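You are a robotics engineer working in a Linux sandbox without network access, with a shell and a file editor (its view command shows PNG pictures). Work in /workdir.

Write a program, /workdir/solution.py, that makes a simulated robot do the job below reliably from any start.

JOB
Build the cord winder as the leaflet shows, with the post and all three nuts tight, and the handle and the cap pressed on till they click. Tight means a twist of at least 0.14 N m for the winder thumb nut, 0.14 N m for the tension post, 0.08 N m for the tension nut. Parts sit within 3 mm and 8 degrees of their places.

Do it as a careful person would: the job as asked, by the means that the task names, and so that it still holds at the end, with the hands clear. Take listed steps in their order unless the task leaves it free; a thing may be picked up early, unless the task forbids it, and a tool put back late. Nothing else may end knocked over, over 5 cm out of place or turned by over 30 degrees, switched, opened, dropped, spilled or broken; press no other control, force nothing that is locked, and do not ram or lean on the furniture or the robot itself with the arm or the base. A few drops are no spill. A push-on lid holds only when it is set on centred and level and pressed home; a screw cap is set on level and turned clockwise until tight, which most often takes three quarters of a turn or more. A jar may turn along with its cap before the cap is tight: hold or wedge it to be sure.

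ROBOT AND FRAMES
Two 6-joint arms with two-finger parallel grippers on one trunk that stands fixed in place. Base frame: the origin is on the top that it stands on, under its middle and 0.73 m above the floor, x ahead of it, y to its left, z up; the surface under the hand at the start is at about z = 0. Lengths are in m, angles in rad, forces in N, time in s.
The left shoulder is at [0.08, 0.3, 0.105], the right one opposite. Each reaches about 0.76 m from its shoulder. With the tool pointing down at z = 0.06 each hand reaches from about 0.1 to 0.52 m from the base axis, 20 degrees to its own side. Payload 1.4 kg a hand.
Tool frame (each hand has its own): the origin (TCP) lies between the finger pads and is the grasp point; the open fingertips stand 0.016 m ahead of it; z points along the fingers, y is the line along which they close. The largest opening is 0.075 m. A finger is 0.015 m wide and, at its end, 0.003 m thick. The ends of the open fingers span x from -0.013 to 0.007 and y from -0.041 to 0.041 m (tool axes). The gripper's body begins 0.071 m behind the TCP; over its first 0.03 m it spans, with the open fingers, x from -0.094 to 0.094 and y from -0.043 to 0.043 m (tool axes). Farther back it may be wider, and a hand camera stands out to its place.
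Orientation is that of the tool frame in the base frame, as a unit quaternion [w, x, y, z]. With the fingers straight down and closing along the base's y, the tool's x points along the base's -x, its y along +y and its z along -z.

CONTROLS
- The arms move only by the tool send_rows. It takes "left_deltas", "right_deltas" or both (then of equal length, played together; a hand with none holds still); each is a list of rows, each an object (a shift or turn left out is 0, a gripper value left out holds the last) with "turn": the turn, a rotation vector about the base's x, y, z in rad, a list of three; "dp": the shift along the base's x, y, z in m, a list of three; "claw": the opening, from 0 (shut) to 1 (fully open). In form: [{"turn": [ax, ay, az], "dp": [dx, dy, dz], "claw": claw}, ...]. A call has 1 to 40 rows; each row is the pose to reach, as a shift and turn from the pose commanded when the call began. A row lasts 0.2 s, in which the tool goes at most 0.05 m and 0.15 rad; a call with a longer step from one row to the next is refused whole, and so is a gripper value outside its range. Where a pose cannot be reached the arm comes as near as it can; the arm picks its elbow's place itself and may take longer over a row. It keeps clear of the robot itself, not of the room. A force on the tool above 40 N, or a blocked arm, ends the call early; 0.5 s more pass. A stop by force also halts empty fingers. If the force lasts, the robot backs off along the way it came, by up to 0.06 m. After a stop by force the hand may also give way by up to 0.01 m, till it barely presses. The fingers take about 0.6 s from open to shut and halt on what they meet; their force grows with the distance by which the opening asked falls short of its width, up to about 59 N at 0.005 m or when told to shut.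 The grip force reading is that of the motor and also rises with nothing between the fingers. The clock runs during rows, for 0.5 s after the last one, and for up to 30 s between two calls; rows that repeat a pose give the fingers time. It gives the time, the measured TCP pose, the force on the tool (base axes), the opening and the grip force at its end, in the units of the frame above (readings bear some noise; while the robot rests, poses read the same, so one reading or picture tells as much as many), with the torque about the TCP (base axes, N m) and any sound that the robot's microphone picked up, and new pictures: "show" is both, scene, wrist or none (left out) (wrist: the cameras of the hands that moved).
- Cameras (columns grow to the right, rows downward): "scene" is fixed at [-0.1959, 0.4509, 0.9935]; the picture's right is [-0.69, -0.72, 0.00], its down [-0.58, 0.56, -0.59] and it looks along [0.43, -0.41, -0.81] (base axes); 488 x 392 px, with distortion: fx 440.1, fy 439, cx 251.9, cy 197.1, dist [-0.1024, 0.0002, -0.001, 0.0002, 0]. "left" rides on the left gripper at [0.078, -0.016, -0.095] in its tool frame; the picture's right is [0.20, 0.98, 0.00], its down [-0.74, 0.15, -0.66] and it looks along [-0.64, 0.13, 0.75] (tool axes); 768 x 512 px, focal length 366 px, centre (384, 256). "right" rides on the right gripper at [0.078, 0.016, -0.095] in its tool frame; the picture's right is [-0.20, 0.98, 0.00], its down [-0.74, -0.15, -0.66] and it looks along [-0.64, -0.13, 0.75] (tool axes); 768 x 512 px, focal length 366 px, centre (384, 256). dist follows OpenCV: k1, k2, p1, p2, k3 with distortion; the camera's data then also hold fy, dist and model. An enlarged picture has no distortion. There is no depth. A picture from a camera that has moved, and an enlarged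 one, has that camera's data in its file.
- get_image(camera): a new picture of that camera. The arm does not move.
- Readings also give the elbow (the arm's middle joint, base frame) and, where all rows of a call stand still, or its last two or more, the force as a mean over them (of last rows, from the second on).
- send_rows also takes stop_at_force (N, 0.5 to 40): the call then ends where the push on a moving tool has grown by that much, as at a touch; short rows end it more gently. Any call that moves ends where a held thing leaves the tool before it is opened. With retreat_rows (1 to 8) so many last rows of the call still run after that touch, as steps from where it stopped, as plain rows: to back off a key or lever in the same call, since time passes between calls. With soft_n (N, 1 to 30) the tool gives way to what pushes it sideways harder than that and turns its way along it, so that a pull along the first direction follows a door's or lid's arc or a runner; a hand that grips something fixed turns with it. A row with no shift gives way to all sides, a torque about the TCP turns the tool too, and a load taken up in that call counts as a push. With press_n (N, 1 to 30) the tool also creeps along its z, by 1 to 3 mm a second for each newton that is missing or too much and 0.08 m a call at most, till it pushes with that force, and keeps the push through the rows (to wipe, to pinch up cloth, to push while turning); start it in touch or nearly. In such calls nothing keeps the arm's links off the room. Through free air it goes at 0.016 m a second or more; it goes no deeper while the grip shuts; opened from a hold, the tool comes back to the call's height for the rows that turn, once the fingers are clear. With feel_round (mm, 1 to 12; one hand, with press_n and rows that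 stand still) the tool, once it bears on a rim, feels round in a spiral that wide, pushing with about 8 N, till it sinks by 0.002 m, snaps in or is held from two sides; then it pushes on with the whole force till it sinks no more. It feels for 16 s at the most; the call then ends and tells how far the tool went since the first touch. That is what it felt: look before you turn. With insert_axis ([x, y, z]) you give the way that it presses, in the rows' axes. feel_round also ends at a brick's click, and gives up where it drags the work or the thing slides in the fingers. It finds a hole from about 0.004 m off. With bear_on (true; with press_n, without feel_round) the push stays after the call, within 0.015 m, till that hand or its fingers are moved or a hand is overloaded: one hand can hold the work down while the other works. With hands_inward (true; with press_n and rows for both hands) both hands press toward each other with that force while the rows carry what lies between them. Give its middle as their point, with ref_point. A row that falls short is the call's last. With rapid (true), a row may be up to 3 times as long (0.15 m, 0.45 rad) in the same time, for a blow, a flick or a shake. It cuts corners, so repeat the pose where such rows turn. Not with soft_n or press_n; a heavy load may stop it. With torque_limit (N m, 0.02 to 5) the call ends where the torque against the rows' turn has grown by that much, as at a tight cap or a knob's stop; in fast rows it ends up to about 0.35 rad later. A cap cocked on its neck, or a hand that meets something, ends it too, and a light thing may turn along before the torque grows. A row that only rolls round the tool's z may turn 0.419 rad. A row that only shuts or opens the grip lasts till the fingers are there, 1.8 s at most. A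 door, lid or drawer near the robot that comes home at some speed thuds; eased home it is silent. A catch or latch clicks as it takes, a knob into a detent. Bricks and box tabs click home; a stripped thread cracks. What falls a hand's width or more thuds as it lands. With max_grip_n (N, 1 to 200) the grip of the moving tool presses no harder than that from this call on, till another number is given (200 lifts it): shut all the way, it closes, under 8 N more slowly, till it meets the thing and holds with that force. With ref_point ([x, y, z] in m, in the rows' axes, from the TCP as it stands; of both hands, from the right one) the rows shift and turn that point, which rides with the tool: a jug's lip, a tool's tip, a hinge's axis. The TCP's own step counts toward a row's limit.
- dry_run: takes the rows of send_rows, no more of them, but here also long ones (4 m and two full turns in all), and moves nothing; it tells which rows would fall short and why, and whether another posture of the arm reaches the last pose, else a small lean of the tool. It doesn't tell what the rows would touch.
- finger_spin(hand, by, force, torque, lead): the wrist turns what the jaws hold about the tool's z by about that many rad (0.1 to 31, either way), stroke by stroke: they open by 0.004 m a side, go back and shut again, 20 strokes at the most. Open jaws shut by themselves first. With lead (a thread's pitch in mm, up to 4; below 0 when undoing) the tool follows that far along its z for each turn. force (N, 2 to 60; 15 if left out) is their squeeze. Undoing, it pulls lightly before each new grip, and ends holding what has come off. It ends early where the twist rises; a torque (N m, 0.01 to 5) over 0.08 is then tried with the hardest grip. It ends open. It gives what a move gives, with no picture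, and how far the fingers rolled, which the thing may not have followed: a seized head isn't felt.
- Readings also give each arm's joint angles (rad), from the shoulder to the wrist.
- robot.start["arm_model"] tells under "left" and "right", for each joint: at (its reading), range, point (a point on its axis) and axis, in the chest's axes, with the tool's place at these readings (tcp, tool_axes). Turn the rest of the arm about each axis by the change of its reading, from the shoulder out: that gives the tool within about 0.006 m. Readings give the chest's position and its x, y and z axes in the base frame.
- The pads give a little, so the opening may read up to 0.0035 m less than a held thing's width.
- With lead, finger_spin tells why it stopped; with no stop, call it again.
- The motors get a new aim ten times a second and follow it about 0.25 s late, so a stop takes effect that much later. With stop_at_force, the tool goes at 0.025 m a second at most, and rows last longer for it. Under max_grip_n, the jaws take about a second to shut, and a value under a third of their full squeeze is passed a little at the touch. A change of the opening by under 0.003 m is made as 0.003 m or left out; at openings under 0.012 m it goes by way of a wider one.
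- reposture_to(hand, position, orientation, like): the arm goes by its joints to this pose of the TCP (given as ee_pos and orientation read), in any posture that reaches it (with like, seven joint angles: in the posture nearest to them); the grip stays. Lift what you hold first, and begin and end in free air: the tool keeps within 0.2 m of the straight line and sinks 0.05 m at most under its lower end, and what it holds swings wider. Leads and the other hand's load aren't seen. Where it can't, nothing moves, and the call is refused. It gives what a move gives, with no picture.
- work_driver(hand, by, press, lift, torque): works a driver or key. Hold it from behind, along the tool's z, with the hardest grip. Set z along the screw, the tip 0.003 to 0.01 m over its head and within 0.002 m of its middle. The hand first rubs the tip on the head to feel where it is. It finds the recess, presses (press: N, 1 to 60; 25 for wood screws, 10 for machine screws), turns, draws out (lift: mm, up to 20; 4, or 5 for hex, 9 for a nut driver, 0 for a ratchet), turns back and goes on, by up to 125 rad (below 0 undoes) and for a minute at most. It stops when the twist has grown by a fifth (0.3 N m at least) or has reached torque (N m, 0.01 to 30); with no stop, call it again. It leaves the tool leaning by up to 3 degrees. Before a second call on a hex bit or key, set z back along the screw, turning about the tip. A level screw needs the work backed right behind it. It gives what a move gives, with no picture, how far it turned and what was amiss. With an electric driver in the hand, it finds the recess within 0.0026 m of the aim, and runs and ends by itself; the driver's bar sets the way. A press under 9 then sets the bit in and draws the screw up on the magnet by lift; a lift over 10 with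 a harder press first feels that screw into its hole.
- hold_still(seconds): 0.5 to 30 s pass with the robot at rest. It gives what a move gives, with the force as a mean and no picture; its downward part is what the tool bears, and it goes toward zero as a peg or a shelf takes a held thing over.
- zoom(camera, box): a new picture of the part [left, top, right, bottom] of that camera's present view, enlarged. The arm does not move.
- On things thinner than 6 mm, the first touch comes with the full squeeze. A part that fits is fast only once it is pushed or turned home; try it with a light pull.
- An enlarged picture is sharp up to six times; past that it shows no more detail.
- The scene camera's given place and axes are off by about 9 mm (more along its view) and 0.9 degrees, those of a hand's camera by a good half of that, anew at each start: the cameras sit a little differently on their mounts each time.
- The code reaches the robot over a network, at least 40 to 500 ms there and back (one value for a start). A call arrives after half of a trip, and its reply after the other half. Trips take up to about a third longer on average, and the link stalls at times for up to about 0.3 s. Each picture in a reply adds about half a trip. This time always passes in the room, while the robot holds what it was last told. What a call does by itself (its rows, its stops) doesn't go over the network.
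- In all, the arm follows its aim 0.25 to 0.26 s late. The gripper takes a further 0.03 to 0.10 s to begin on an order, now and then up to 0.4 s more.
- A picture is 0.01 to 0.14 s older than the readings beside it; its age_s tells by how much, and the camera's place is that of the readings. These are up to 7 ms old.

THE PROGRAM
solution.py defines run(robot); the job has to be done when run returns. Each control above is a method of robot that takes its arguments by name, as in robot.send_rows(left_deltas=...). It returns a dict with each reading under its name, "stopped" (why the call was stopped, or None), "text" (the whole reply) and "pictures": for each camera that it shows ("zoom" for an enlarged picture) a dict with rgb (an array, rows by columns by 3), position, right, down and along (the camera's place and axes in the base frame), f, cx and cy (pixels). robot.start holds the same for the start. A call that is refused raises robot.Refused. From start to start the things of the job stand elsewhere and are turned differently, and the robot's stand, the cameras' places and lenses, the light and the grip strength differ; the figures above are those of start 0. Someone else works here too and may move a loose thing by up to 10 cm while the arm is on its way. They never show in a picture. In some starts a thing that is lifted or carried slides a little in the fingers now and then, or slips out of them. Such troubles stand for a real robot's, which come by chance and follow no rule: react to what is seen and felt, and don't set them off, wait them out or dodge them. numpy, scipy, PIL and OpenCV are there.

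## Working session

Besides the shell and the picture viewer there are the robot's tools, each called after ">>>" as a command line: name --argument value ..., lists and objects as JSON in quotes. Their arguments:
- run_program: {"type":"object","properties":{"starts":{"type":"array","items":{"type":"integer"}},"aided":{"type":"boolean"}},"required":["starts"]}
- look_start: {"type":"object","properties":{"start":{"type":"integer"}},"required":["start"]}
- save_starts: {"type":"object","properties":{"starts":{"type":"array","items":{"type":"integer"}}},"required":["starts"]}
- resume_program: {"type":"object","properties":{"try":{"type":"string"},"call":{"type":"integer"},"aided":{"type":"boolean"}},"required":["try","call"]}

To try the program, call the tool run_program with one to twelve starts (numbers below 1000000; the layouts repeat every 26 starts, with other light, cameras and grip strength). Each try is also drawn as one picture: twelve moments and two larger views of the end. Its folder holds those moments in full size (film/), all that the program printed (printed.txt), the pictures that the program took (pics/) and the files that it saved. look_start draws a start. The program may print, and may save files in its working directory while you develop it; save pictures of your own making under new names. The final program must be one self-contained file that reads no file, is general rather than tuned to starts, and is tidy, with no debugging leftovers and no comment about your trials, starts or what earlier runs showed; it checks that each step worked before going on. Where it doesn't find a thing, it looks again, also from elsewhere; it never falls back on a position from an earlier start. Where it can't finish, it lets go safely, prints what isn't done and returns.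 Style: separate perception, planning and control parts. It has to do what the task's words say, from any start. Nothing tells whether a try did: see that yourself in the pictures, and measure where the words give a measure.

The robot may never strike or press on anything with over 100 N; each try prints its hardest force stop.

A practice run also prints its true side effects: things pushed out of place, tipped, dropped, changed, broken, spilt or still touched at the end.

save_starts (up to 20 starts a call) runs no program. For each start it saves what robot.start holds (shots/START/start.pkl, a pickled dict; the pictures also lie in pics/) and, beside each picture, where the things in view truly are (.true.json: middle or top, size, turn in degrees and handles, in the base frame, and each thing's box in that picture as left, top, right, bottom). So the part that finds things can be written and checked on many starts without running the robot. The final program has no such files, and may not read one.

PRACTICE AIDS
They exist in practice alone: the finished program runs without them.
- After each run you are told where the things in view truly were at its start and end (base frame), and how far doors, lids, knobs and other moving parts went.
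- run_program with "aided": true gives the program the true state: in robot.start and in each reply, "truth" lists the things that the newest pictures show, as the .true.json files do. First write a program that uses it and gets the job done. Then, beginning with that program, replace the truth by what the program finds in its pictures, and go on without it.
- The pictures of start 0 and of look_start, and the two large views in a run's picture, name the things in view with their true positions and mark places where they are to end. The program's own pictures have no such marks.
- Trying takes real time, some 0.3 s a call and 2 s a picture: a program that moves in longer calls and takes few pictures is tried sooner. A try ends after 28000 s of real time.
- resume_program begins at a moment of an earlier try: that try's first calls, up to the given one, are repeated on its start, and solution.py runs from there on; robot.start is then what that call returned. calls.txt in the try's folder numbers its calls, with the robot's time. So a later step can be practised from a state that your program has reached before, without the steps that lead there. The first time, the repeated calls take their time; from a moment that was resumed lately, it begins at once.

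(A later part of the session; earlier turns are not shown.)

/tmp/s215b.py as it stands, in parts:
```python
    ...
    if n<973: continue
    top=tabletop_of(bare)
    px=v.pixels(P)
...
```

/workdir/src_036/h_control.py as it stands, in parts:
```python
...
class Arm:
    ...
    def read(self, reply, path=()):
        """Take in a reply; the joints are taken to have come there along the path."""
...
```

View /tmp/s215.png

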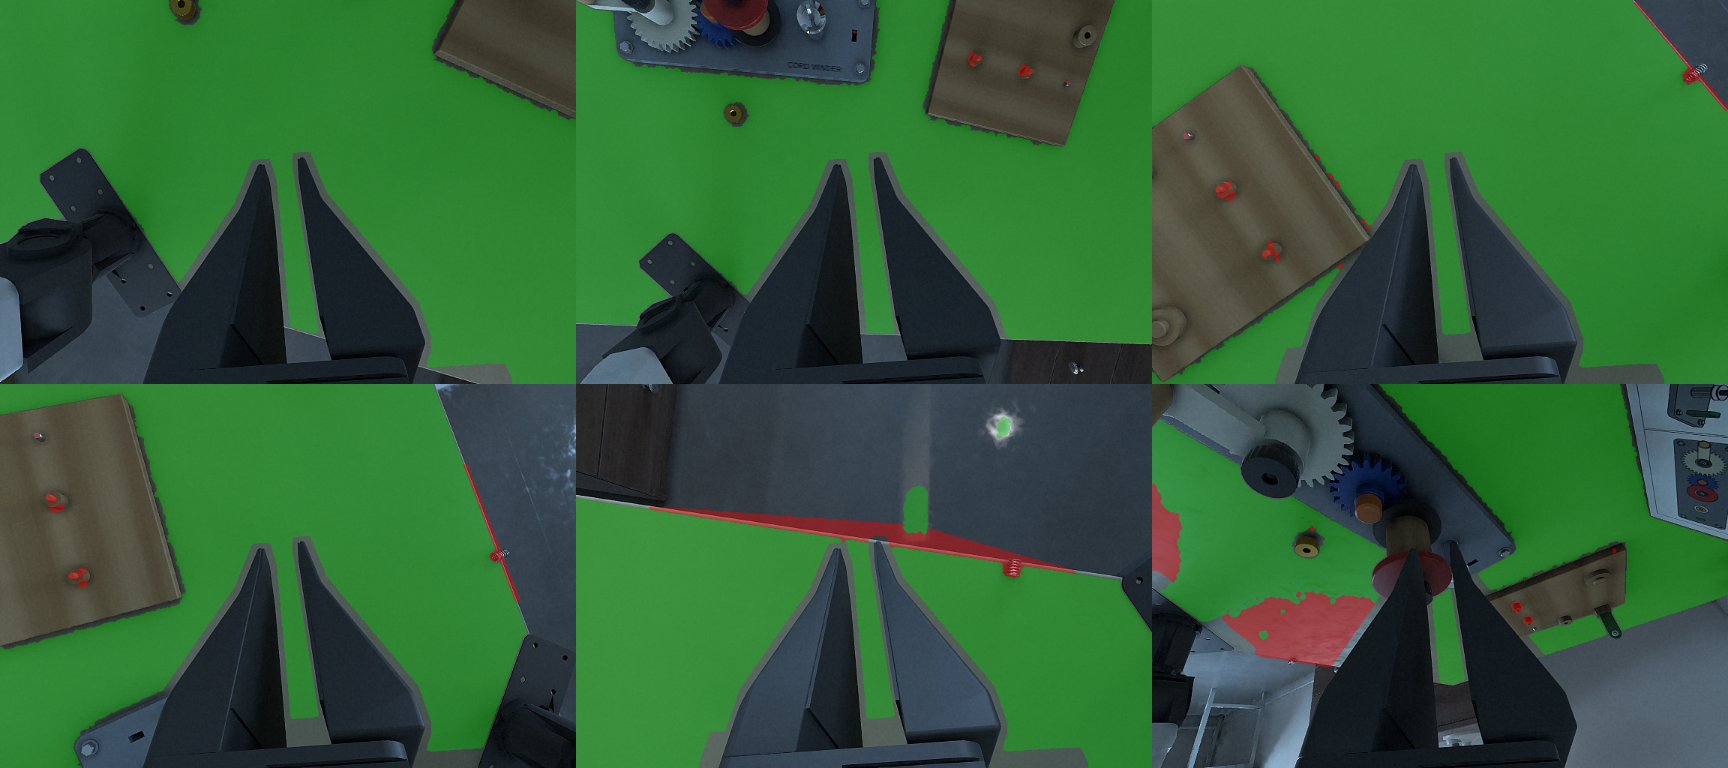

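```bash
cd /workdir && sed -i 's/top=tabletop_of(bare)$/top=grown(tabletop_of(bare),-3)/' /tmp/s215b.py && python /tmp/s215b.py; grep -n "spring" runs/036_start215/log.txt | sed -n 1,400p | awk -F: '$1>0' | grep -iE "found|riddle" | head -20
```

```text
991 [344.9 424. ] 0 strange 0
993 [352.4 443.8] 4 strange 0
996 [722.8  98.1] 10 strange 212
   lead [ 158.1 -458.2    8.5] 212 ['tension disc', 'tension spring']
1002 [666.6 228.7] 6 strange 92
   lead [ 159.3 -457.1    8.5] 92 ['tension disc', 'tension spring']
1011 [583.5 246.9] 1 strange 317
   lead [ 152.4 -462.6    8.5] 317 ['tension disc', 'tension spring']
1030 [186.9 368.9] 7 strange 722
   lead [ 155.  -120.3    8.5] 3531 ['crank wheel', 'tension post', 'tension disc', 'tension spring']
   lead [ 226.7 -234.2    8.5] 38 ['tension spring']
1077 [289.7 448.3] 3 strange 0
1081 [401.9 434.7] 2 strange 232
   lead [ 153.5 -461.3    8.5] 232 ['tension disc', 'tension spring']
1084 [697.7 187.9] 5 strange 189
   lead [ 158.4 -456.7    8.5] 189 ['tension disc', 'tension spring']
       1085 tension spring [ 150.  -463.6    4.8] 0.44 True [85.6 32.   0. ]
1087 [377.1  92.6] 1 strange 399
   lead [ 152.1 -460.4    8.5] 399 ['tension disc', 'tension spring']
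1119 [593.1 244.4] 1 strange 269
   lead [ 152.5 -463.1    8.5] 269 ['tension disc', 'tension spring']
1131 [277.1 225.2] 2 strange 89
   lead [ 153.  -452.1    8.5] 89 ['tension spring']
1133 [244.7 239.5] 1 strange 0
1137 [ 43.4 182.8] 9 strange 75
   lead [ 342.3 -159.8    8.5] 7087 ['thumb nut', 'drive flange', 'tension post', 'tension disc', 'tension spring']
   lead [ 960.9 -344.3    8.5] 34 ['tension disc', 'tension spring']
1149 [371.5  88.8] 1 strange 459
   lead [ 151.8 -460.     8.5] 459 ['tension disc', 'tension spring']
1161 [286.9 447.8] 3 strange 0
1165 [402.7 432.8] 2 strange 201
   lead [ 153.6 -461.3    8.5] 201 ['tension disc', 'tension spring']
1168 [697.4 189.3] 9 strange 163
   lead [ 158.  -455.7    8.5] 163 ['tension disc', 'tension spring']
37:  70   riddle [162.7  33.8   8.2] ['gear', 'nut', 'disc', 'spring'] 1472
58:  90   riddle [654.4 -50.2  11.7] ['spring'] 7453
60:  91   riddle [ 336.9 -241.3   13.1] ['flange', 'spring'] 4704
61:  92   riddle [ 364.3 -292.5   12.4] ['spring'] 256
71: 100   riddle [478.7 -85.6   7.8] ['spring'] 548
72: 101   found tension spring [ 371.3 -329.4    7. ] tilt 0 sup 0.61 vis 1.00 [0.94 0.98 0.  ] rest
450: 937   found tension spring [464.4 -84.8   4.7] tilt 90 sup 0.54 vis 1.00 [0.78 0.98 0.  ] rest
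512:1014   riddle [220.  -44.3  12.4] ['spring'] 941
513:1015   riddle [289.3 -80.4  11.4] ['spring'] 168
524:1022   riddle [ 308.4 -117.9   13.2] ['spring'] 2190
525:1023   riddle [378.6 -70.5  10.7] ['spring'] 257
535:1031   riddle [ 155.3 -120.6   14.4] ['spring'] 1195
536:1032   riddle [ 226.7 -234.1    8.5] ['spring'] 29
567:1056   riddle [ 590.7 -387.6    8.5] ['spring'] 31
571:1059   riddle [ 317.6 -238.2   14.4] ['spring'] 2153
572:1059 PRINT Trying again, as the tension spring cannot be found
576:1065   riddle [ 451.3 -356.7    7.3] ['spring'] 99
577:1065   riddle [ 506.7 -755.7   12.4] ['spring'] 217
578:1066   riddle [ 492.  -503.7    7.3] ['spring'] 49
604:1085   riddle [ 158.5 -454.6    8.5] ['spring'] 30
```

View /tmp/s215.png

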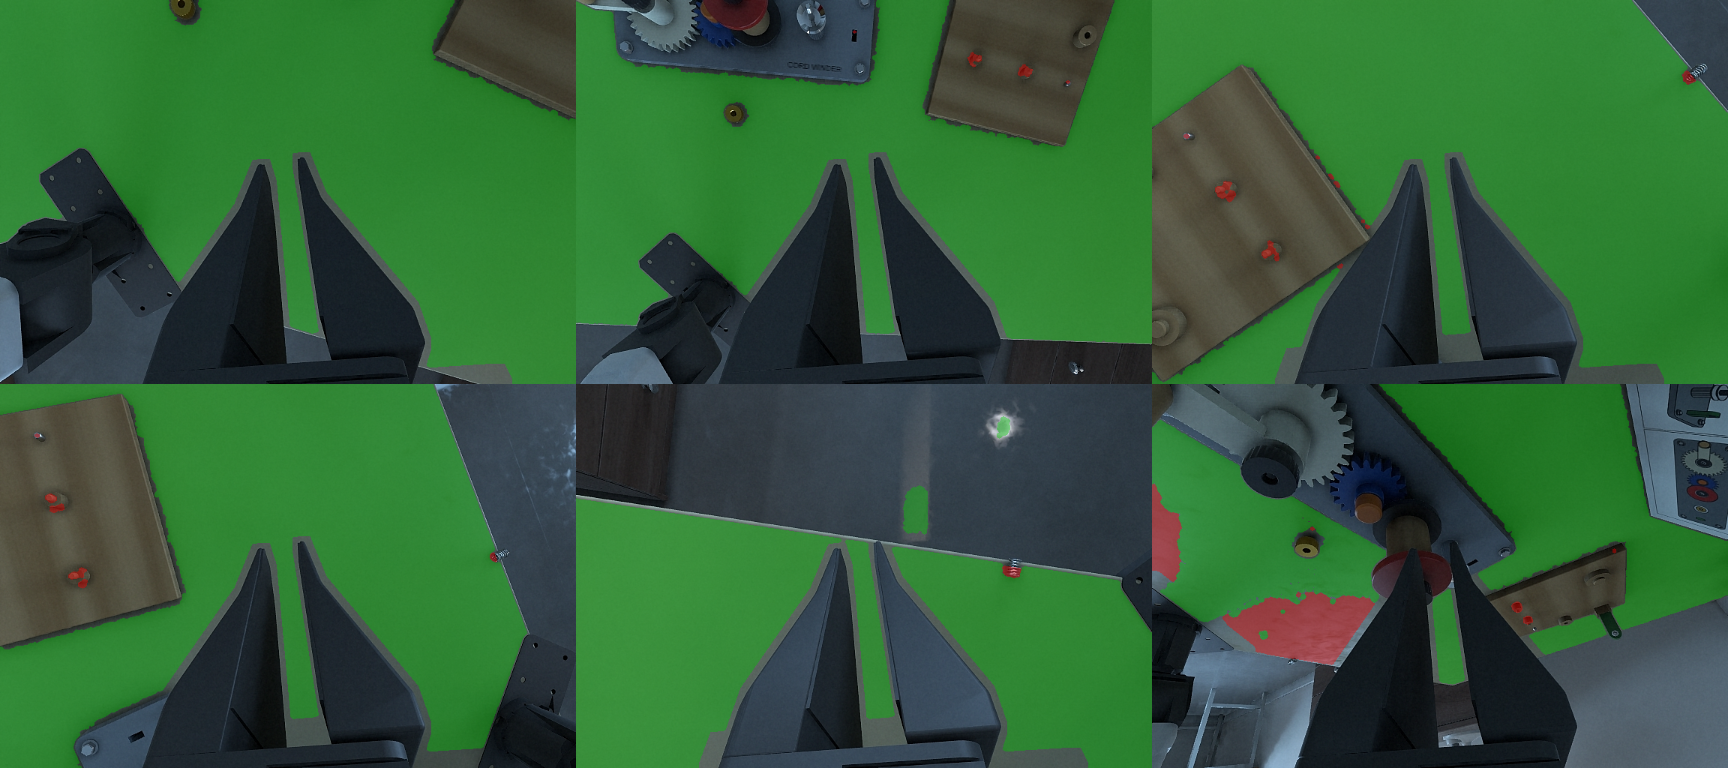

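```bash
cd /workdir && python -c "exec(open('/workdir/solution.py').read())" && head -20 solution.py
```

```text
import sys; sys.path.insert(0,'/workdir/tools')
import dev; dev.one_thread(); dev.load_src(globals())
# development wrapper: logs to log.txt, prints little
import os,time,traceback,builtins,pickle
KN={'crank wheel':CRANK,'idler gear':IDLER,'reel pinion':PINION,'drive flange':DRIVE_FLANGE,'reel core':CORE,'top flange':TOP_FLANGE,'tension disc':DISC,'tension spring':SPRING,'cord guide':GUIDE,'winder thumb nut':THUMB_NUT,'idler cap':CAP,'crank handle':HANDLE,'tension post':POST,'tension nut':TENSION_NUT}
MESHES={n:m for n,m in globals().items() if isinstance(m,Mesh)}
def freeze(things): return [(t.kind.name if t.kind else next(n for n,m in MESHES.items() if m is t.mesh),np.float32(t.pose)) for t in things]
class DEV:
    U6=np.array([1e3]*3+[1/DEG]*3); robot=None; f=None; job=None; pics=0
    def say(*a):
        if DEV.f: builtins.print('%4d'%(DEV.robot._n-1),*[np.round(x,2 if np.abs(x).max()<1 else 1) if isinstance(x,(float,np.floating,np.ndarray)) else x for x in a],file=DEV.f,flush=True)
    def view(rig,v): v.n=DEV.robot._n-1; DEV.robot.note('view',side=v.side,q=v.q,lag=v.lag,gap=v.gap,mount=v.arm.mount,errors=v.arm.errors.copy(),things=freeze(rig.room.things),plate=rig.calibration.plate)
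    def note(tag,v,part=None,fit=None,**kw): DEV.robot.note(tag,view=v.n,errors=v.arm.errors.copy(),kind=part and part.kind.name,pose=part and part.pose,fit=fit and (fit.pose,fit.support,fit.visible),**kw)
    def true(arm,kind,near):
        c=[th for th in arm.reply.get('truth',[]) if KN.get(th['name']) is kind]
        return min(c,key=lambda th:np.linalg.norm(th['centre']-near)) if c else None
    def tz(hold):
        m=apply(hold.pose,hold.kind.mesh.centre); th=DEV.true(hold.arm,hold.kind,m)
        return '' if th is None else 'true z %.0f (est %.1f) tilt %d yaw %d'%(th['centre'][2]*1e3,m[2]*1e3,th['tilt'],th['yaw'])
    def gate(hold,gate,k,e0,e1,droop): DEV.say('  gate %.1f try %d droop %.1f'%(gate*1e3,k,droop*1e3),e0*1e3,e1*1e3,hold.arm.force,DEV.tz(hold))
```

>>> run_program --starts '[215,234,235,236,237,238,239,240,242,243,244,245]' --aided true

```text
start 215: the program ran to its end; ended at 2103 s after 1140 calls; force stops 0; side effects: none; picture: runs/037_start215/film.png
truly, at the start (base frame, m): crank wheel middle [0.446, -0.05, 0.031], turned -137.0 degrees; idler gear middle [0.161, 0.059, 0.01], turned -82.0 degrees; reel pinion middle [0.314, 0.075, 0.035], turned 172.0 degrees; drive flange middle [0.523, -0.459, 0.006], turned -98.0 degrees; reel core middle [0.569, -0.177, 0.022], turned 73.0 degrees; top flange middle [0.395, -0.249, 0.006], turned 95.0 degrees; tension disc middle [0.527, -0.292, 0.02], turned -53.0 degrees; tension disc middle [0.566, -0.344, 0.023], turned -53.0 degrees; tension spring middle [0.38, -0.327, 0.007], turned 138.0 degrees; cord guide middle [0.696, -0.323, 0.041], turned -53.0 degrees; winder thumb nut middle [0.491, -0.116, 0.007], turned 173.0 degrees; idler cap middle [0.266,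 0.103, 0.006], turned -155.0 degrees; crank handle middle [0.119, 0.122, 0.009], turned -63.0 degrees; winder thumb nut middle [0.34, -0.299, 0.007], turned 158.0 degrees; tension post middle [0.391, -0.128, 0.023], turned 27.0 degrees; tension nut middle [0.266, -0.15, 0.007], turned -62.0 degrees
truly, at the end (base frame, m): crank wheel middle [0.278, -0.025, 0.047], turned -40.0 degrees; idler gear middle [0.329, -0.074, 0.026], turned 85.0 degrees; reel pinion middle [0.357, -0.103, 0.051], turned 170.0 degrees; drive flange middle [0.357, -0.103, 0.036], turned -9.0 degrees; reel core middle [0.357, -0.103, 0.058], turned 99.0 degrees; top flange middle [0.357, -0.103, 0.08], turned 111.0 degrees; tension disc middle [0.402, -0.147, 0.049], turned 124.0 degrees; tension disc middle [0.402, -0.147, 0.054], turned -12.0 degrees; tension spring middle [0.401, -0.147, 0.059], turned 147.0 degrees; cord guide middle [0.433, -0.178, 0.031], turned -45.0 degrees; winder thumb nut middle [0.358, -0.103, 0.094], turned -27.0 degrees; idler cap middle [0.329, -0.075, 0.042], turned 23.0 degrees; crank handle middle [0.248, 0.0, 0.072], turned 58.0 degrees; winder thumb nut middle [0.286, -0.032, 0.062], turned -158.0 degrees; tension post middle [0.402, -0.147, 0.041], turned -98.0 degrees; tension nut middle [0.402, -0.147, 0.073], turned 89.0 degrees
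The cord winder is built.
cpu 74 mem 222

start 234: the program ran to its end; ended at 1829 s after 1018 calls; force stops 0; side effects: none; picture: runs/037_start234/film.png
truly, at the start (base frame, m): crank wheel middle [0.36, 0.375, 0.031], turned 93.0 degrees; idler gear middle [0.113, 0.041, 0.01], turned -129.0 degrees; reel pinion middle [0.378, -0.035, 0.035], turned 163.0 degrees; drive flange middle [0.37, -0.268, 0.006], turned -70.0 degrees; reel core middle [0.147, -0.445, 0.022], turned 95.0 degrees; top flange middle [0.295, -0.6, 0.006], turned 131.0 degrees; tension disc middle [0.254, -0.345, 0.02], turned -90.0 degrees; tension disc middle [0.254, -0.41, 0.023], turned -90.0 degrees; cord guide middle [0.37, -0.472, 0.041], turned -90.0 degrees; winder thumb nut middle [0.236, -0.456, 0.019], turned -66.0 degrees; crank handle middle [0.137, 0.191, 0.009], turned -176.0 degrees; winder thumb nut middle [0.432, -0.392, 0.007], turned 179.0 degrees; tension post middle [0.192, -0.563, 0.009], turned -130.0 degrees; tension nut middle [0.19, -0.183, 0.007], turned 134.0 degrees; winder parts board middle [0.295, -0.398, 0.013], turned -90.0 degrees; cord winder leaflet middle [0.541, -0.149, 0.133], turned -86.0 degrees
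truly, at the end (base frame, m): crank wheel middle [0.28, -0.015, 0.047], turned -91.0 degrees; idler gear middle [0.28, -0.086, 0.026], turned 30.0 degrees; reel pinion middle [0.28, -0.126, 0.051], turned 172.0 degrees; drive flange middle [0.279, -0.126, 0.036], turned -8.0 degrees; reel core middle [0.279, -0.126, 0.058], turned 131.0 degrees; top flange middle [0.28, -0.126, 0.08], turned -46.0 degrees; tension disc middle [0.28, -0.188, 0.049], turned 164.0 degrees; tension disc middle [0.28, -0.188, 0.054], turned -37.0 degrees; tension spring middle [0.28, -0.188, 0.059], turned -115.0 degrees; cord guide middle [0.28, -0.232, 0.031], turned -90.0 degrees; winder thumb nut middle [0.28, -0.025, 0.062], turned -124.0 degrees; idler cap middle [0.28, -0.085, 0.042], turned -117.0 degrees; crank handle middle [0.281, 0.025, 0.072], turned 139.0 degrees; winder thumb nut middle [0.28, -0.126, 0.094], turned -94.0 degrees; tension post middle [0.28, -0.188, 0.041], turned 178.0 degrees; tension nut middle [0.28, -0.188, 0.073], turned -2.0 degrees
The cord winder is built.
cpu 81 mem 257

start 235: the program ran to its end; ended at 1963 s after 1113 calls; force stops 0; side effects: none; picture: runs/037_start235/film.png
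truly, at the start (base frame, m): crank wheel middle [0.102, -0.07, 0.031], turned 89.0 degrees; idler gear middle [0.333, 0.093, 0.01], turned 161.0 degrees; reel pinion middle [0.206, -0.173, 0.035], turned -104.0 degrees; drive flange middle [0.312, 0.058, 0.013], turned -89.0 degrees; top flange middle [0.346, -0.311, 0.006], turned 0.0 degrees; tension disc middle [0.494, -0.276, 0.02], turned -45.0 degrees; tension disc middle [0.54, -0.322, 0.023], turned -45.0 degrees; tension spring middle [0.564, -0.107, 0.007], turned 134.0 degrees; cord guide middle [0.666, -0.284, 0.041], turned -45.0 degrees; winder thumb nut middle [0.442, -0.408, 0.007], turned 175.0 degrees; idler cap middle [0.155, 0.051, 0.006], turned -141.0 degrees; crank handle middle [0.188, 0.127, 0.009], turned -146.0 degrees; winder thumb nut middle [0.247, -0.227, 0.007], turned 170.0 degrees; tension post middle [0.695, -0.231, 0.009], turned -49.0 degrees; tension nut middle [0.679, -0.129, 0.007], turned -86.0 degrees; winder parts board middle [0.56, -0.285, 0.013], turned -45.0 degrees
truly, at the end (base frame, m): crank wheel middle [0.278, -0.026, 0.047], turned -34.0 degrees; idler gear middle [0.329, -0.074, 0.026], turned -139.0 degrees; reel pinion middle [0.357, -0.103, 0.051], turned -177.0 degrees; drive flange middle [0.358, -0.103, 0.036], turned -56.0 degrees; reel core middle [0.357, -0.103, 0.058], turned 48.0 degrees; top flange middle [0.357, -0.103, 0.08], turned 61.0 degrees; tension disc middle [0.402, -0.147, 0.049], turned -31.0 degrees; tension disc middle [0.402, -0.147, 0.054], turned -1.0 degrees; tension spring middle [0.402, -0.148, 0.059], turned -14.0 degrees; cord guide middle [0.433, -0.178, 0.031], turned -45.0 degrees; idler cap middle [0.329, -0.075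, 0.042], turned -176.0 degrees; crank handle middle [0.245, -0.004, 0.072], turned 106.0 degrees; winder thumb nut middle [0.358, -0.103, 0.094], turned 92.0 degrees; tension post middle [0.402, -0.147, 0.041], turned -162.0 degrees; tension nut middle [0.402, -0.147, 0.073], turned -70.0 degrees; cord winder leaflet middle [0.53, 0.126, 0.133], turned -45.0 degrees
The cord winder is built.
cpu 79 mem 232

start 236: the program ran to its end; ended at 1911 s after 1165 calls; force stops 0; side effects: none; picture: runs/037_start236/film.png
truly, at the start (base frame, m): crank wheel middle [0.219, -0.128, 0.031], turned 126.0 degrees; idler gear middle [0.153, 0.041, 0.01], turned 90.0 degrees; drive flange middle [0.316, -0.272, 0.006], turned -110.0 degrees; top flange middle [0.357, -0.512, 0.006], turned 11.0 degrees; tension disc middle [0.494, -0.276, 0.02], turned -45.0 degrees; tension disc middle [0.54, -0.322, 0.023], turned -45.0 degrees; tension spring middle [0.41, -0.155, 0.021], turned -19.0 degrees; cord guide middle [0.666, -0.284, 0.041], turned -45.0 degrees; winder thumb nut middle [0.617, -0.454, 0.007], turned -46.0 degrees; crank handle middle [0.085, -0.071, 0.009], turned -133.0 degrees; winder thumb nut middle [0.348, -0.332, 0.007], turned -28.0 degrees; tension post middle [0.714, -0.215, 0.009], turned -142.0 degrees; tension nut middle [0.532, -0.515, 0.007], turned 51.0 degrees; winder parts board middle [0.56, -0.285, 0.013], turned -45.0 degrees; cord winder leaflet middle [0.575, 0.083, 0.133], turned -45.0 degrees
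truly, at the end (base frame, m): crank wheel middle [0.279, -0.024, 0.047], turned -45.0 degrees; idler gear middle [0.329, -0.075, 0.026], turned 52.0 degrees; reel pinion middle [0.357, -0.103, 0.051], turned -41.0 degrees; drive flange middle [0.357, -0.103, 0.036], turned -42.0 degrees; reel core middle [0.357, -0.103, 0.058], turned -109.0 degrees; top flange middle [0.357, -0.103, 0.08], turned 118.0 degrees; tension disc middle [0.402, -0.147, 0.049], turned -15.0 degrees; tension disc middle [0.402, -0.147, 0.054], turned -28.0 degrees; tension spring middle [0.403, -0.147, 0.059], turned -161.0 degrees; cord guide middle [0.433, -0.178, 0.031], turned -45.0 degrees; winder thumb nut middle [0.358, -0.103, 0.094], turned 10.0 degrees; idler cap middle [0.329, -0.075, 0.042], turned -19.0 degrees; crank handle middle [0.251, 0.003, 0.072], turned 74.0 degrees; winder thumb nut middle [0.286, -0.032, 0.062], turned 15.0 degrees; tension post middle [0.402, -0.147, 0.041], turned -142.0 degrees; tension nut middle [0.402, -0.147, 0.073], turned 109.0 degrees
The cord winder is built.
cpu 78 mem 220

start 237: the program ran to its end; ended at 1998 s after 1052 calls; force stops 0; side effects: none; picture: runs/037_start237/film.png
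truly, at the start (base frame, m): crank wheel middle [0.103, 0.128, 0.031], turned 107.0 degrees; idler gear middle [0.173, -0.13, 0.01], turned 106.0 degrees; reel pinion middle [0.295, -0.032, 0.035], turned 18.0 degrees; drive flange middle [0.293, -0.38, 0.006], turned 142.0 degrees; reel core middle [0.504, -0.306, 0.022], turned 123.0 degrees; top flange middle [0.412, -0.577, 0.006], turned 71.0 degrees; tension disc middle [0.494, -0.418, 0.02], turned -45.0 degrees; tension disc middle [0.54, -0.464, 0.023], turned -45.0 degrees; cord guide middle [0.666, -0.426, 0.041], turned -45.0 degrees; winder thumb nut middle [0.168, -0.294, 0.007], turned -103.0 degrees; crank handle middle [0.16, -0.224, 0.009], turned -92.0 degrees; winder thumb nut middle [0.305, -0.3, 0.007], turned -148.0 degrees; tension post middle [0.454, -0.434, 0.021], turned -2.0 degrees; tension nut middle [0.635, -0.274, 0.007], turned 155.0 degrees; cord winder leaflet middle [0.528, -0.032, 0.133], turned -45.0 degrees; winder parts board middle [0.56, -0.426, 0.013], turned -45.0 degrees
truly, at the end (base frame, m): crank wheel middle [0.278, -0.167, 0.047], turned -39.0 degrees; idler gear middle [0.329, -0.216, 0.026], turned -134.0 degrees; reel pinion middle [0.358, -0.245, 0.051], turned -33.0 degrees; drive flange middle [0.358, -0.245, 0.036], turned 146.0 degrees; reel core middle [0.358, -0.244, 0.058], turned 107.0 degrees; top flange middle [0.358, -0.244, 0.08], turned 117.0 degrees; tension disc middle [0.402, -0.288, 0.049], turned 121.0 degrees; tension disc middle [0.402, -0.288, 0.054], turned -16.0 degrees; tension spring middle [0.402, -0.288, 0.059], turned 154.0 degrees; cord guide middle [0.433, -0.32, 0.031], turned 135.0 degrees; winder thumb nut middle [0.358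, -0.245, 0.094], turned 39.0 degrees; idler cap middle [0.329, -0.216, 0.042], turned 100.0 degrees; crank handle middle [0.248, -0.142, 0.072], turned -87.0 degrees; winder thumb nut middle [0.286, -0.173, 0.062], turned -110.0 degrees; tension post middle [0.402, -0.288, 0.041], turned -98.0 degrees; tension nut middle [0.402, -0.288, 0.073], turned 155.0 degrees
The cord winder is built.
cpu 93 mem 224

start 238: the program ran to its end; ended at 2388 s after 1139 calls; force stops 0; side effects: none; picture: runs/037_start238/film.png
truly, at the start (base frame, m): crank wheel middle [0.252, 0.383, 0.031], turned 65.0 degrees; idler gear middle [0.439, 0.475, 0.01], turned 138.0 degrees; reel pinion middle [0.137, 0.162, 0.035], turned -167.0 degrees; drive flange middle [0.25, 0.145, 0.021], turned 152.0 degrees; reel core middle [0.128, 0.082, 0.022], turned 178.0 degrees; top flange middle [0.257, -0.285, 0.006], turned 102.0 degrees; tension disc middle [0.254, -0.095, 0.02], turned -90.0 degrees; tension disc middle [0.254, -0.16, 0.023], turned -90.0 degrees; tension spring middle [0.424, -0.102, 0.007], turned 77.0 degrees; cord guide middle [0.37, -0.222, 0.041], turned -90.0 degrees; winder thumb nut middle [0.409, -0.021, 0.007], turned -179.0 degrees; idler cap middle [0.194, 0.22, 0.006], turned 131.0 degrees; crank handle middle [0.346, 0.441, 0.009], turned -169.0 degrees; winder thumb nut middle [0.111, -0.004, 0.007], turned -37.0 degrees; tension post middle [0.124, -0.228, 0.009], turned -87.0 degrees; tension nut middle [0.121, -0.179, 0.007], turned 168.0 degrees
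truly, at the end (base frame, m): crank wheel middle [0.281, 0.235, 0.047], turned -93.0 degrees; idler gear middle [0.28, 0.164, 0.026], turned -80.0 degrees; drive flange middle [0.279, 0.125, 0.036], turned -149.0 degrees; reel core middle [0.279, 0.124, 0.058], turned 133.0 degrees; top flange middle [0.28, 0.125, 0.08], turned 117.0 degrees; tension disc middle [0.28, 0.062, 0.049], turned 73.0 degrees; tension disc middle [0.28, 0.062, 0.054], turned 73.0 degrees; tension spring middle [0.28, 0.062, 0.059], turned -113.0 degrees; cord guide middle [0.28, 0.018, 0.031], turned -90.0 degrees; winder thumb nut middle [0.28, 0.225, 0.062], turned 59.0 degrees; crank handle middle [0.282, 0.275, 0.072], turned -114.0 degrees; winder thumb nut middle [0.28, 0.124, 0.094], turned -22.0 degrees; tension post middle [0.28, 0.062, 0.041], turned -125.0 degrees; tension nut middle [0.28, 0.062, 0.073], turned -142.0 degrees; winder parts board middle [0.294, -0.147, 0.013], turned -90.0 degrees; cord winder leaflet middle [0.545, 0.158, 0.133], turned -87.0 degrees
The cord winder is built.
cpu 92 mem 231

start 239: the program ran to its end; ended at 1932 s after 1067 calls; force stops 0; side effects: none; picture: runs/037_start239/film.png
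truly, at the start (base frame, m): crank wheel middle [0.508, 0.08, 0.031], turned -153.0 degrees; idler gear middle [0.093, -0.112, 0.01], turned -144.0 degrees; reel pinion middle [0.225, -0.123, 0.035], turned 146.0 degrees; drive flange middle [0.418, -0.695, 0.006], turned -14.0 degrees; reel core middle [0.5, -0.67, 0.022], turned 164.0 degrees; top flange middle [0.406, -0.446, 0.014], turned -125.0 degrees; tension disc middle [0.304, -0.495, 0.02], turned -90.0 degrees; tension disc middle [0.304, -0.56, 0.023], turned -90.0 degrees; cord guide middle [0.42, -0.622, 0.041], turned -90.0 degrees; winder thumb nut middle [0.41, -0.53, 0.019], turned 37.0 degrees; idler cap middle [0.189, 0.04, 0.006], turned -4.0 degrees; crank handle middle [0.291, -0.033, 0.009], turned 56.0 degrees; winder thumb nut middle [0.244, -0.493, 0.019], turned -133.0 degrees; tension post middle [0.326, -0.312, 0.023], turned 105.0 degrees; tension nut middle [0.338, -0.679, 0.007], turned -118.0 degrees; winder parts board middle [0.345, -0.548, 0.013], turned -90.0 degrees
truly, at the end (base frame, m): crank wheel middle [0.334, -0.165, 0.047], turned -114.0 degrees; idler gear middle [0.33, -0.236, 0.026], turned -175.0 degrees; reel pinion middle [0.33, -0.276, 0.051], turned 38.0 degrees; drive flange middle [0.331, -0.276, 0.036], turned 36.0 degrees; reel core middle [0.331, -0.275, 0.058], turned -92.0 degrees; top flange middle [0.33, -0.276, 0.08], turned 146.0 degrees; tension disc middle [0.33, -0.338, 0.049], turned -90.0 degrees; tension disc middle [0.33, -0.338, 0.054], turned -60.0 degrees; tension spring middle [0.33, -0.338, 0.059], turned -123.0 degrees; cord guide middle [0.33, -0.382, 0.031], turned -91.0 degrees; winder thumb nut middle [0.33, -0.276, 0.094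], turned 141.0 degrees; idler cap middle [0.33, -0.235, 0.042], turned 136.0 degrees; crank handle middle [0.35, -0.13, 0.072], turned 138.0 degrees; winder thumb nut middle [0.33, -0.175, 0.062], turned -77.0 degrees; tension post middle [0.33, -0.338, 0.041], turned -128.0 degrees; tension nut middle [0.33, -0.338, 0.073], turned 63.0 degrees
The cord winder is built.
cpu 98 mem 242

start 240: the program ran to its end; ended at 2178 s after 1145 calls; force stops 0; side effects: none; picture: runs/037_start240/film.png
truly, at the start (base frame, m): crank wheel middle [0.058, 0.137, 0.031], turned 179.0 degrees; idler gear middle [0.163, 0.036, 0.01], turned 123.0 degrees; reel pinion middle [0.25, 0.203, 0.035], turned -5.0 degrees; drive flange middle [0.435, -0.124, 0.02], turned -148.0 degrees; reel core middle [0.396, -0.04, 0.022], turned -11.0 degrees; tension disc middle [0.494, -0.276, 0.02], turned -45.0 degrees; tension disc middle [0.54, -0.322, 0.023], turned -45.0 degrees; cord guide middle [0.666, -0.284, 0.041], turned -45.0 degrees; winder thumb nut middle [0.54, -0.474, 0.007], turned 80.0 degrees; idler cap middle [0.231, 0.104, 0.006], turned -1.0 degrees; crank handle middle [0.233, -0.066, 0.009], turned 154.0 degrees; winder thumb nut middle [0.689, -0.359, 0.007], turned -27.0 degrees; tension post middle [0.4, -0.251, 0.009], turned -157.0 degrees; tension nut middle [0.178, -0.191, 0.007], turned -156.0 degrees; winder parts board middle [0.56, -0.285, 0.013], turned -45.0 degrees; cord winder leaflet middle [0.526, 0.103, 0.133], turned -41.0 degrees
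truly, at the end (base frame, m): crank wheel middle [0.279, -0.024, 0.047], turned -45.0 degrees; idler gear middle [0.329, -0.075, 0.026], turned 73.0 degrees; reel pinion middle [0.358, -0.103, 0.051], turned -45.0 degrees; drive flange middle [0.357, -0.102, 0.036], turned 135.0 degrees; reel core middle [0.358, -0.103, 0.058], turned -23.0 degrees; top flange middle [0.358, -0.102, 0.08], turned 42.0 degrees; tension disc middle [0.402, -0.147, 0.049], turned 134.0 degrees; tension disc middle [0.402, -0.147, 0.054], turned 134.0 degrees; tension spring middle [0.401, -0.147, 0.059], turned -61.0 degrees; cord guide middle [0.433, -0.178, 0.031], turned -45.0 degrees; winder thumb nut middle [0.358, -0.103, 0.094], turned 3.0 degrees; idler cap middle [0.329, -0.075, 0.042], turned -45.0 degrees; crank handle middle [0.251, 0.003, 0.072], turned 141.0 degrees; winder thumb nut middle [0.286, -0.032, 0.062], turned 11.0 degrees; tension post middle [0.402, -0.147, 0.041], turned -85.0 degrees; tension nut middle [0.402, -0.147, 0.073], turned 2.0 degrees
The cord winder is built.
cpu 115 mem 213

start 242: the program ran to its end; ended at 4669 s after 1900 calls; force stops 0; side effects: none; picture: runs/037_start242/film.png
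truly, at the start (base frame, m): crank wheel middle [0.196, 0.145, 0.031], turned -91.0 degrees; idler gear middle [0.443, 0.298, 0.01], turned 120.0 degrees; reel pinion middle [0.442, 0.171, 0.035], turned -73.0 degrees; drive flange middle [0.238, -0.147, 0.017], turned 169.0 degrees; reel core middle [0.367, 0.213, 0.036], turned 112.0 degrees; top flange middle [0.448, 0.093, 0.006], turned 120.0 degrees; tension disc middle [0.321, -0.116, 0.02], turned -99.0 degrees; cord guide middle [0.415, -0.26, 0.041], turned -99.0 degrees; winder thumb nut middle [0.154, -0.161, 0.007], turned 40.0 degrees; idler cap middle [0.152, 0.236, 0.006], turned -44.0 degrees; crank handle middle [0.358, 0.427, 0.009], turned -55.0 degrees; winder thumb nut middle [0.387, -0.312, 0.01], turned 165.0 degrees; tension post middle [0.434, -0.306, 0.009], turned -107.0 degrees; tension nut middle [0.112, 0.118, 0.007], turned -38.0 degrees; winder parts board middle [0.353, -0.174, 0.013], turned -99.0 degrees; cord cone middle [0.64, -0.295, 0.083], turned -90.0 degrees
truly, at the end (base frame, m): crank wheel middle [0.33, 0.235, 0.047], turned -90.0 degrees; idler gear middle [0.33, 0.164, 0.026], turned -79.0 degrees; reel pinion middle [0.33, 0.124, 0.051], turned -94.0 degrees; drive flange middle [0.33, 0.123, 0.04], turned -103.0 degrees; reel core middle [0.277, 0.373, 0.022], turned -95.0 degrees; top flange middle [0.448, 0.093, 0.006], turned 120.0 degrees; tension disc middle [0.321, -0.116, 0.02], turned -99.0 degrees; tension disc middle [0.31, -0.18, 0.023], turned -99.0 degrees; cord guide middle [0.415, -0.26, 0.041], turned -99.0 degrees; winder thumb nut middle [0.33, 0.225, 0.062], turned -113.0 degrees; idler cap middle [0.33, 0.165, 0.042], turned 16.0 degrees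; crank handle middle [0.33, 0.275, 0.072], turned 106.0 degrees; tension nut middle [0.112, 0.118, 0.007], turned -38.0 degrees; cord cone middle [0.655, -0.41, 0.083], turned -90.0 degrees; cord cone middle [0.64, -0.295, 0.083], turned -90.0 degrees; cord cone middle [0.65, -0.18, 0.083], turned -90.0 degrees
Traceback (most recent call last):
  File "/workdir/src/h_control.py", line 94, in command
    reply = self.robot.send_rows(**{self.side + "_deltas": deltas}, **options)
  File "/workdir/tools/dev.py", line 20, in call
    if s._n>1900 or time.time()-s._t>8000: raise RuntimeError("dev cap")
                                           ^^^^^^^^^^^^^^^^^^^^^^^^^^^^^
RuntimeError: dev cap
cpu 359 mem 269

start 243: the program ran to its end; ended at 2354 s after 1338 calls; force stops 0; side effects: none; picture: runs/037_start243/film.png
truly, at the start (base frame, m): crank wheel middle [0.323, 0.26, 0.031], turned -113.0 degrees; idler gear middle [0.167, 0.113, 0.01], turned -22.0 degrees; reel pinion middle [0.108, -0.06, 0.035], turned -118.0 degrees; drive flange middle [0.167, -0.236, 0.006], turned -87.0 degrees; top flange middle [0.481, -0.416, 0.006], turned -31.0 degrees; tension disc middle [0.211, -0.384, 0.02], turned -95.0 degrees; tension disc middle [0.205, -0.449, 0.023], turned -95.0 degrees; cord guide middle [0.314, -0.521, 0.041], turned -95.0 degrees; winder thumb nut middle [0.263, -0.549, 0.007], turned -175.0 degrees; idler cap middle [0.277, 0.147, 0.006], turned 147.0 degrees; crank handle middle [0.329, 0.111, 0.009], turned 13.0 degrees; winder thumb nut middle [0.347, -0.092, 0.007], turned -128.0 degrees; tension post middle [0.356, -0.132, 0.009], turned 37.0 degrees; tension nut middle [0.281, -0.146, 0.021], turned -95.0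 degrees; cord winder leaflet middle [0.551, -0.123, 0.133], turned -92.0 degrees; winder parts board middle [0.247, -0.44, 0.013], turned -95.0 degrees
truly, at the end (base frame, m): crank wheel middle [0.279, -0.015, 0.047], turned -83.0 degrees; idler gear middle [0.28, -0.085, 0.026], turned -71.0 degrees; reel pinion middle [0.28, -0.126, 0.051], turned 163.0 degrees; drive flange middle [0.28, -0.126, 0.036], turned 106.0 degrees; reel core middle [0.28, -0.125, 0.058], turned 91.0 degrees; top flange middle [0.28, -0.125, 0.08], turned 14.0 degrees; tension disc middle [0.28, -0.188, 0.049], turned 179.0 degrees; tension disc middle [0.28, -0.188, 0.054], turned -20.0 degrees; tension spring middle [0.279, -0.188, 0.059], turned 175.0 degrees; cord guide middle [0.28, -0.232, 0.031], turned -90.0 degrees; idler cap middle [0.28, -0.085, 0.042], turned -33.0 degrees; crank handle middle [0.274, 0.024, 0.072], turned -167.0 degrees; winder thumb nut middle [0.28, -0.126, 0.094], turned 126.0 degrees; tension post middle [0.28, -0.188, 0.041], turned -49.0 degrees; tension nut middle [0.28, -0.188, 0.073], turned -2.0 degrees; winder parts board middle [0.247, -0.44, 0.013], turned -95.0 degrees
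The cord winder is built.
cpu 87 mem 244

start 244: the program ran to its end; ended at 2105 s after 1177 calls; force stops 0; side effects: none; picture: runs/037_start244/film.png
truly, at the start (base frame, m): crank wheel middle [0.086, 0.109, 0.031], turned -11.0 degrees; idler gear middle [0.355, 0.036, 0.01], turned 64.0 degrees; reel pinion middle [-0.055, 0.158, 0.035], turned 80.0 degrees; drive flange middle [0.744, -0.226, 0.006], turned -50.0 degrees; reel core middle [0.484, -0.113, 0.022], turned 43.0 degrees; tension disc middle [0.494, -0.276, 0.02], turned -45.0 degrees; tension disc middle [0.54, -0.322, 0.023], turned -45.0 degrees; tension spring middle [0.682, -0.209, 0.007], turned 5.0 degrees; cord guide middle [0.666, -0.284, 0.041], turned -45.0 degrees; winder thumb nut middle [0.383, -0.356, 0.007], turned -70.0 degrees; idler cap middle [0.094, -0.098, 0.006], turned -14.0 degrees; crank handle middle [0.175, -0.118, 0.009], turned 38.0 degrees; winder thumb nut middle [0.436, -0.091, 0.007], turned -124.0 degrees; tension post middle [0.451, -0.396, 0.009], turned -126.0 degrees; tension nut middle [0.509, -0.16, 0.007], turned -85.0 degrees; winder parts board middle [0.56, -0.285, 0.013], turned -45.0 degrees
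truly, at the end (base frame, m): crank wheel middle [0.279, -0.025, 0.047], turned -42.0 degrees; idler gear middle [0.329, -0.075, 0.026], turned 51.0 degrees; reel pinion middle [0.357, -0.103, 0.051], turned 78.0 degrees; drive flange middle [0.357, -0.104, 0.036], turned -102.0 degrees; reel core middle [0.357, -0.103, 0.058], turned 59.0 degrees; top flange middle [0.357, -0.103, 0.08], turned 170.0 degrees; tension disc middle [0.402, -0.147, 0.049], turned 134.0 degrees; tension disc middle [0.402, -0.147, 0.054], turned 137.0 degrees; tension spring middle [0.401, -0.147, 0.059], turned 77.0 degrees; cord guide middle [0.433, -0.178, 0.031], turned -45.0 degrees; winder thumb nut middle [0.358, -0.103, 0.094], turned -16.0 degrees; idler cap middle [0.329, -0.075, 0.042], turned 112.0 degrees; crank handle middle [0.25, 0.001, 0.072], turned 177.0 degrees; winder thumb nut middle [0.286, -0.032, 0.062], turned 127.0 degrees; tension post middle [0.402, -0.147, 0.041], turned -77.0 degrees; tension nut middle [0.402, -0.147, 0.073], turned -65.0 degrees
The cord winder is built.
cpu 108 mem 219

start 245: the program ran to its end; ended at 4821 s after 1900 calls; force stops 0; side effects: none; picture: runs/037_start245/film.png
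truly, at the start (base frame, m): crank wheel middle [0.262, 0.19, 0.031], turned 157.0 degrees; idler gear middle [0.15, -0.209, 0.01], turned 5.0 degrees; reel pinion middle [-0.038, 0.148, 0.035], turned 157.0 degrees; drive flange middle [0.441, -0.022, 0.006], turned 122.0 degrees; reel core middle [0.36, -0.351, 0.022], turned 36.0 degrees; top flange middle [0.693, -0.372, 0.006], turned -133.0 degrees; tension disc middle [0.494, -0.276, 0.02], turned -45.0 degrees; tension disc middle [0.54, -0.322, 0.023], turned -45.0 degrees; tension spring middle [0.427, -0.26, 0.007], turned 117.0 degrees; cord guide middle [0.666, -0.284, 0.041], turned -45.0 degrees; winder thumb nut middle [0.475, -0.192, 0.007], turned 31.0 degrees; idler cap middle [0.132, 0.086, 0.006], turned 106.0 degrees; crank handle middle [0.204, -0.119, 0.009], turned 58.0 degrees; winder thumb nut middle [0.31, -0.177, 0.007], turned -85.0 degrees; tension post middle [0.512, -0.141, 0.009], turned -175.0 degrees; tension nut middle [0.365, -0.416, 0.007], turned -90.0 degrees
truly, at the end (base frame, m): crank wheel middle [0.276, -0.034, 0.047], turned 10.0 degrees; idler gear middle [0.329, -0.075, 0.026], turned 119.0 degrees; drive flange middle [0.357, -0.103, 0.036], turned 89.0 degrees; reel core middle [0.357, -0.103, 0.058], turned 67.0 degrees; top flange middle [0.357, -0.103, 0.08], turned -98.0 degrees; tension disc middle [0.494, -0.276, 0.02], turned -45.0 degrees; tension disc middle [0.54, -0.322, 0.023], turned -45.0 degrees; cord guide middle [0.666, -0.284, 0.041], turned -45.0 degrees; winder thumb nut middle [0.358, -0.103, 0.094], turned -178.0 degrees; idler cap middle [0.329, -0.075, 0.042], turned 71.0 degrees; crank handle middle [0.237, -0.04, 0.072], turned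 -168.0 degrees; winder thumb nut middle [0.286, -0.032, 0.062], turned 112.0 degrees; tension post middle [0.494, 0.002, 0.009], turned -134.0 degrees; winder parts board middle [0.56, -0.285, 0.013], turned -45.0 degrees; cord winder leaflet middle [0.565, 0.08, 0.133], turned -43.0 degrees; cord cone middle [0.799, -0.092, 0.083], turned -45.0 degrees
Traceback (most recent call last):
  File "/workdir/src/h_control.py", line 94, in command
    reply = self.robot.send_rows(**{self.side + "_deltas": deltas}, **options)
  File "/workdir/tools/dev.py", line 20, in call
    if s._n>1900 or time.time()-s._t>8000: raise RuntimeError("dev cap")
                                           ^^^^^^^^^^^^^^^^^^^^^^^^^^^^^
RuntimeError: dev cap
cpu 474 mem 232
```

```bash
cd /workdir; grep -E "PRINT|weeded" runs/037*/log.txt | cut -c1-170 | awk '{k=$1; c[k]++; if(c[k]<=14) print}'
```

```text
runs/037_start215/log.txt:1140 PRINT The cord winder is built.
runs/037_start234/log.txt:1018 PRINT The cord winder is built.
runs/037_start235/log.txt:1113 PRINT The cord winder is built.
runs/037_start236/log.txt:1165 PRINT The cord winder is built.
runs/037_start237/log.txt: 175 PRINT Trying again, as the right arm was stopped: stopped in row 26 (right hand): the held thing left the tool; the commanded pose is now t
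runs/037_start237/log.txt:1052 PRINT The cord winder is built.
runs/037_start238/log.txt: 649 PRINT Trying again, as the right arm was stopped: out of reach
runs/037_start238/log.txt: 662 PRINT Trying again, as the left arm was stopped: out of reach
runs/037_start238/log.txt: 921 PRINT Trying again, as the fingers did not close on the tension spring
runs/037_start238/log.txt:1015 PRINT Trying again, as the right arm cannot reach that far
runs/037_start238/log.txt:1139 PRINT The cord winder is built.
runs/037_start239/log.txt: 847 PRINT Trying again, as the right arm cannot reach that far
runs/037_start239/log.txt: 855 PRINT Trying again, as the right arm was stopped: out of reach
runs/037_start239/log.txt:1067 PRINT The cord winder is built.
runs/037_start240/log.txt: 932 PRINT Trying again, as the tension spring cannot be left as it is held
runs/037_start240/log.txt:1145 PRINT The cord winder is built.
runs/037_start242/log.txt: 578 PRINT Trying again, as the drive flange cannot be found
runs/037_start242/log.txt: 674 PRINT Trying again, as the drive flange cannot be found
runs/037_start242/log.txt: 768 PRINT Trying again, as the drive flange cannot be found
runs/037_start242/log.txt: 865 PRINT Trying again, as the drive flange cannot be found
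runs/037_start242/log.txt: 963 PRINT Trying again, as the drive flange cannot be found
runs/037_start242/log.txt:1060 PRINT Trying again, as the drive flange cannot be found
runs/037_start242/log.txt:1155 PRINT Trying again, as the drive flange cannot be found
runs/037_start242/log.txt:1244 PRINT Trying again, as the drive flange cannot be found
runs/037_start242/log.txt:1336 PRINT Trying again, as the drive flange cannot be found
runs/037_start242/log.txt:1431 PRINT Trying again, as the drive flange cannot be found
runs/037_start242/log.txt:1528 PRINT Trying again, as the drive flange cannot be found
runs/037_start242/log.txt:1624 PRINT Trying again, as the drive flange cannot be found
runs/037_start242/log.txt:1715 PRINT Trying again, as the drive flange cannot be found
runs/037_start242/log.txt:1807 PRINT Trying again, as the drive flange cannot be found
runs/037_start243/log.txt: 534 PRINT Trying again, as the reel core does not go down
runs/037_start243/log.txt: 594 PRINT Trying again, as the reel core does not go down
runs/037_start243/log.txt: 662 PRINT Trying again, as the reel core does not go down
runs/037_start243/log.txt: 720 PRINT Trying again, as the reel core does not go down
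runs/037_start243/log.txt:1338 PRINT The cord winder is built.
runs/037_start244/log.txt: 228 PRINT Trying again, as the fingers met something over the crank handle
runs/037_start244/log.txt:1177 PRINT The cord winder is built.
runs/037_start245/log.txt: 135 PRINT Trying again, as the idler gear is not where it was
runs/037_start245/log.txt: 827 PRINT Trying again, as the tension post cannot be found
runs/037_start245/log.txt: 925 PRINT Trying again, as the tension post cannot be found
runs/037_start245/log.txt:1022 PRINT Trying again, as the tension post cannot be found
runs/037_start245/log.txt:1128 PRINT Trying again, as the tension post cannot be found
runs/037_start245/log.txt:1235 PRINT Trying again, as the tension post cannot be found
runs/037_start245/log.txt:1343 PRINT Trying again, as the tension post cannot be found
runs/037_start245/log.txt:1448 PRINT Trying again, as the tension post cannot be found
runs/037_start245/log.txt:1559 PRINT Trying again, as the tension post cannot be found
runs/037_start245/log.txt:1668 PRINT Trying again, as the tension post cannot be found
runs/037_start245/log.txt:1771 PRINT Trying again, as the tension post cannot be found
runs/037_start245/log.txt:1879 PRINT Trying again, as the tension post cannot be found
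```

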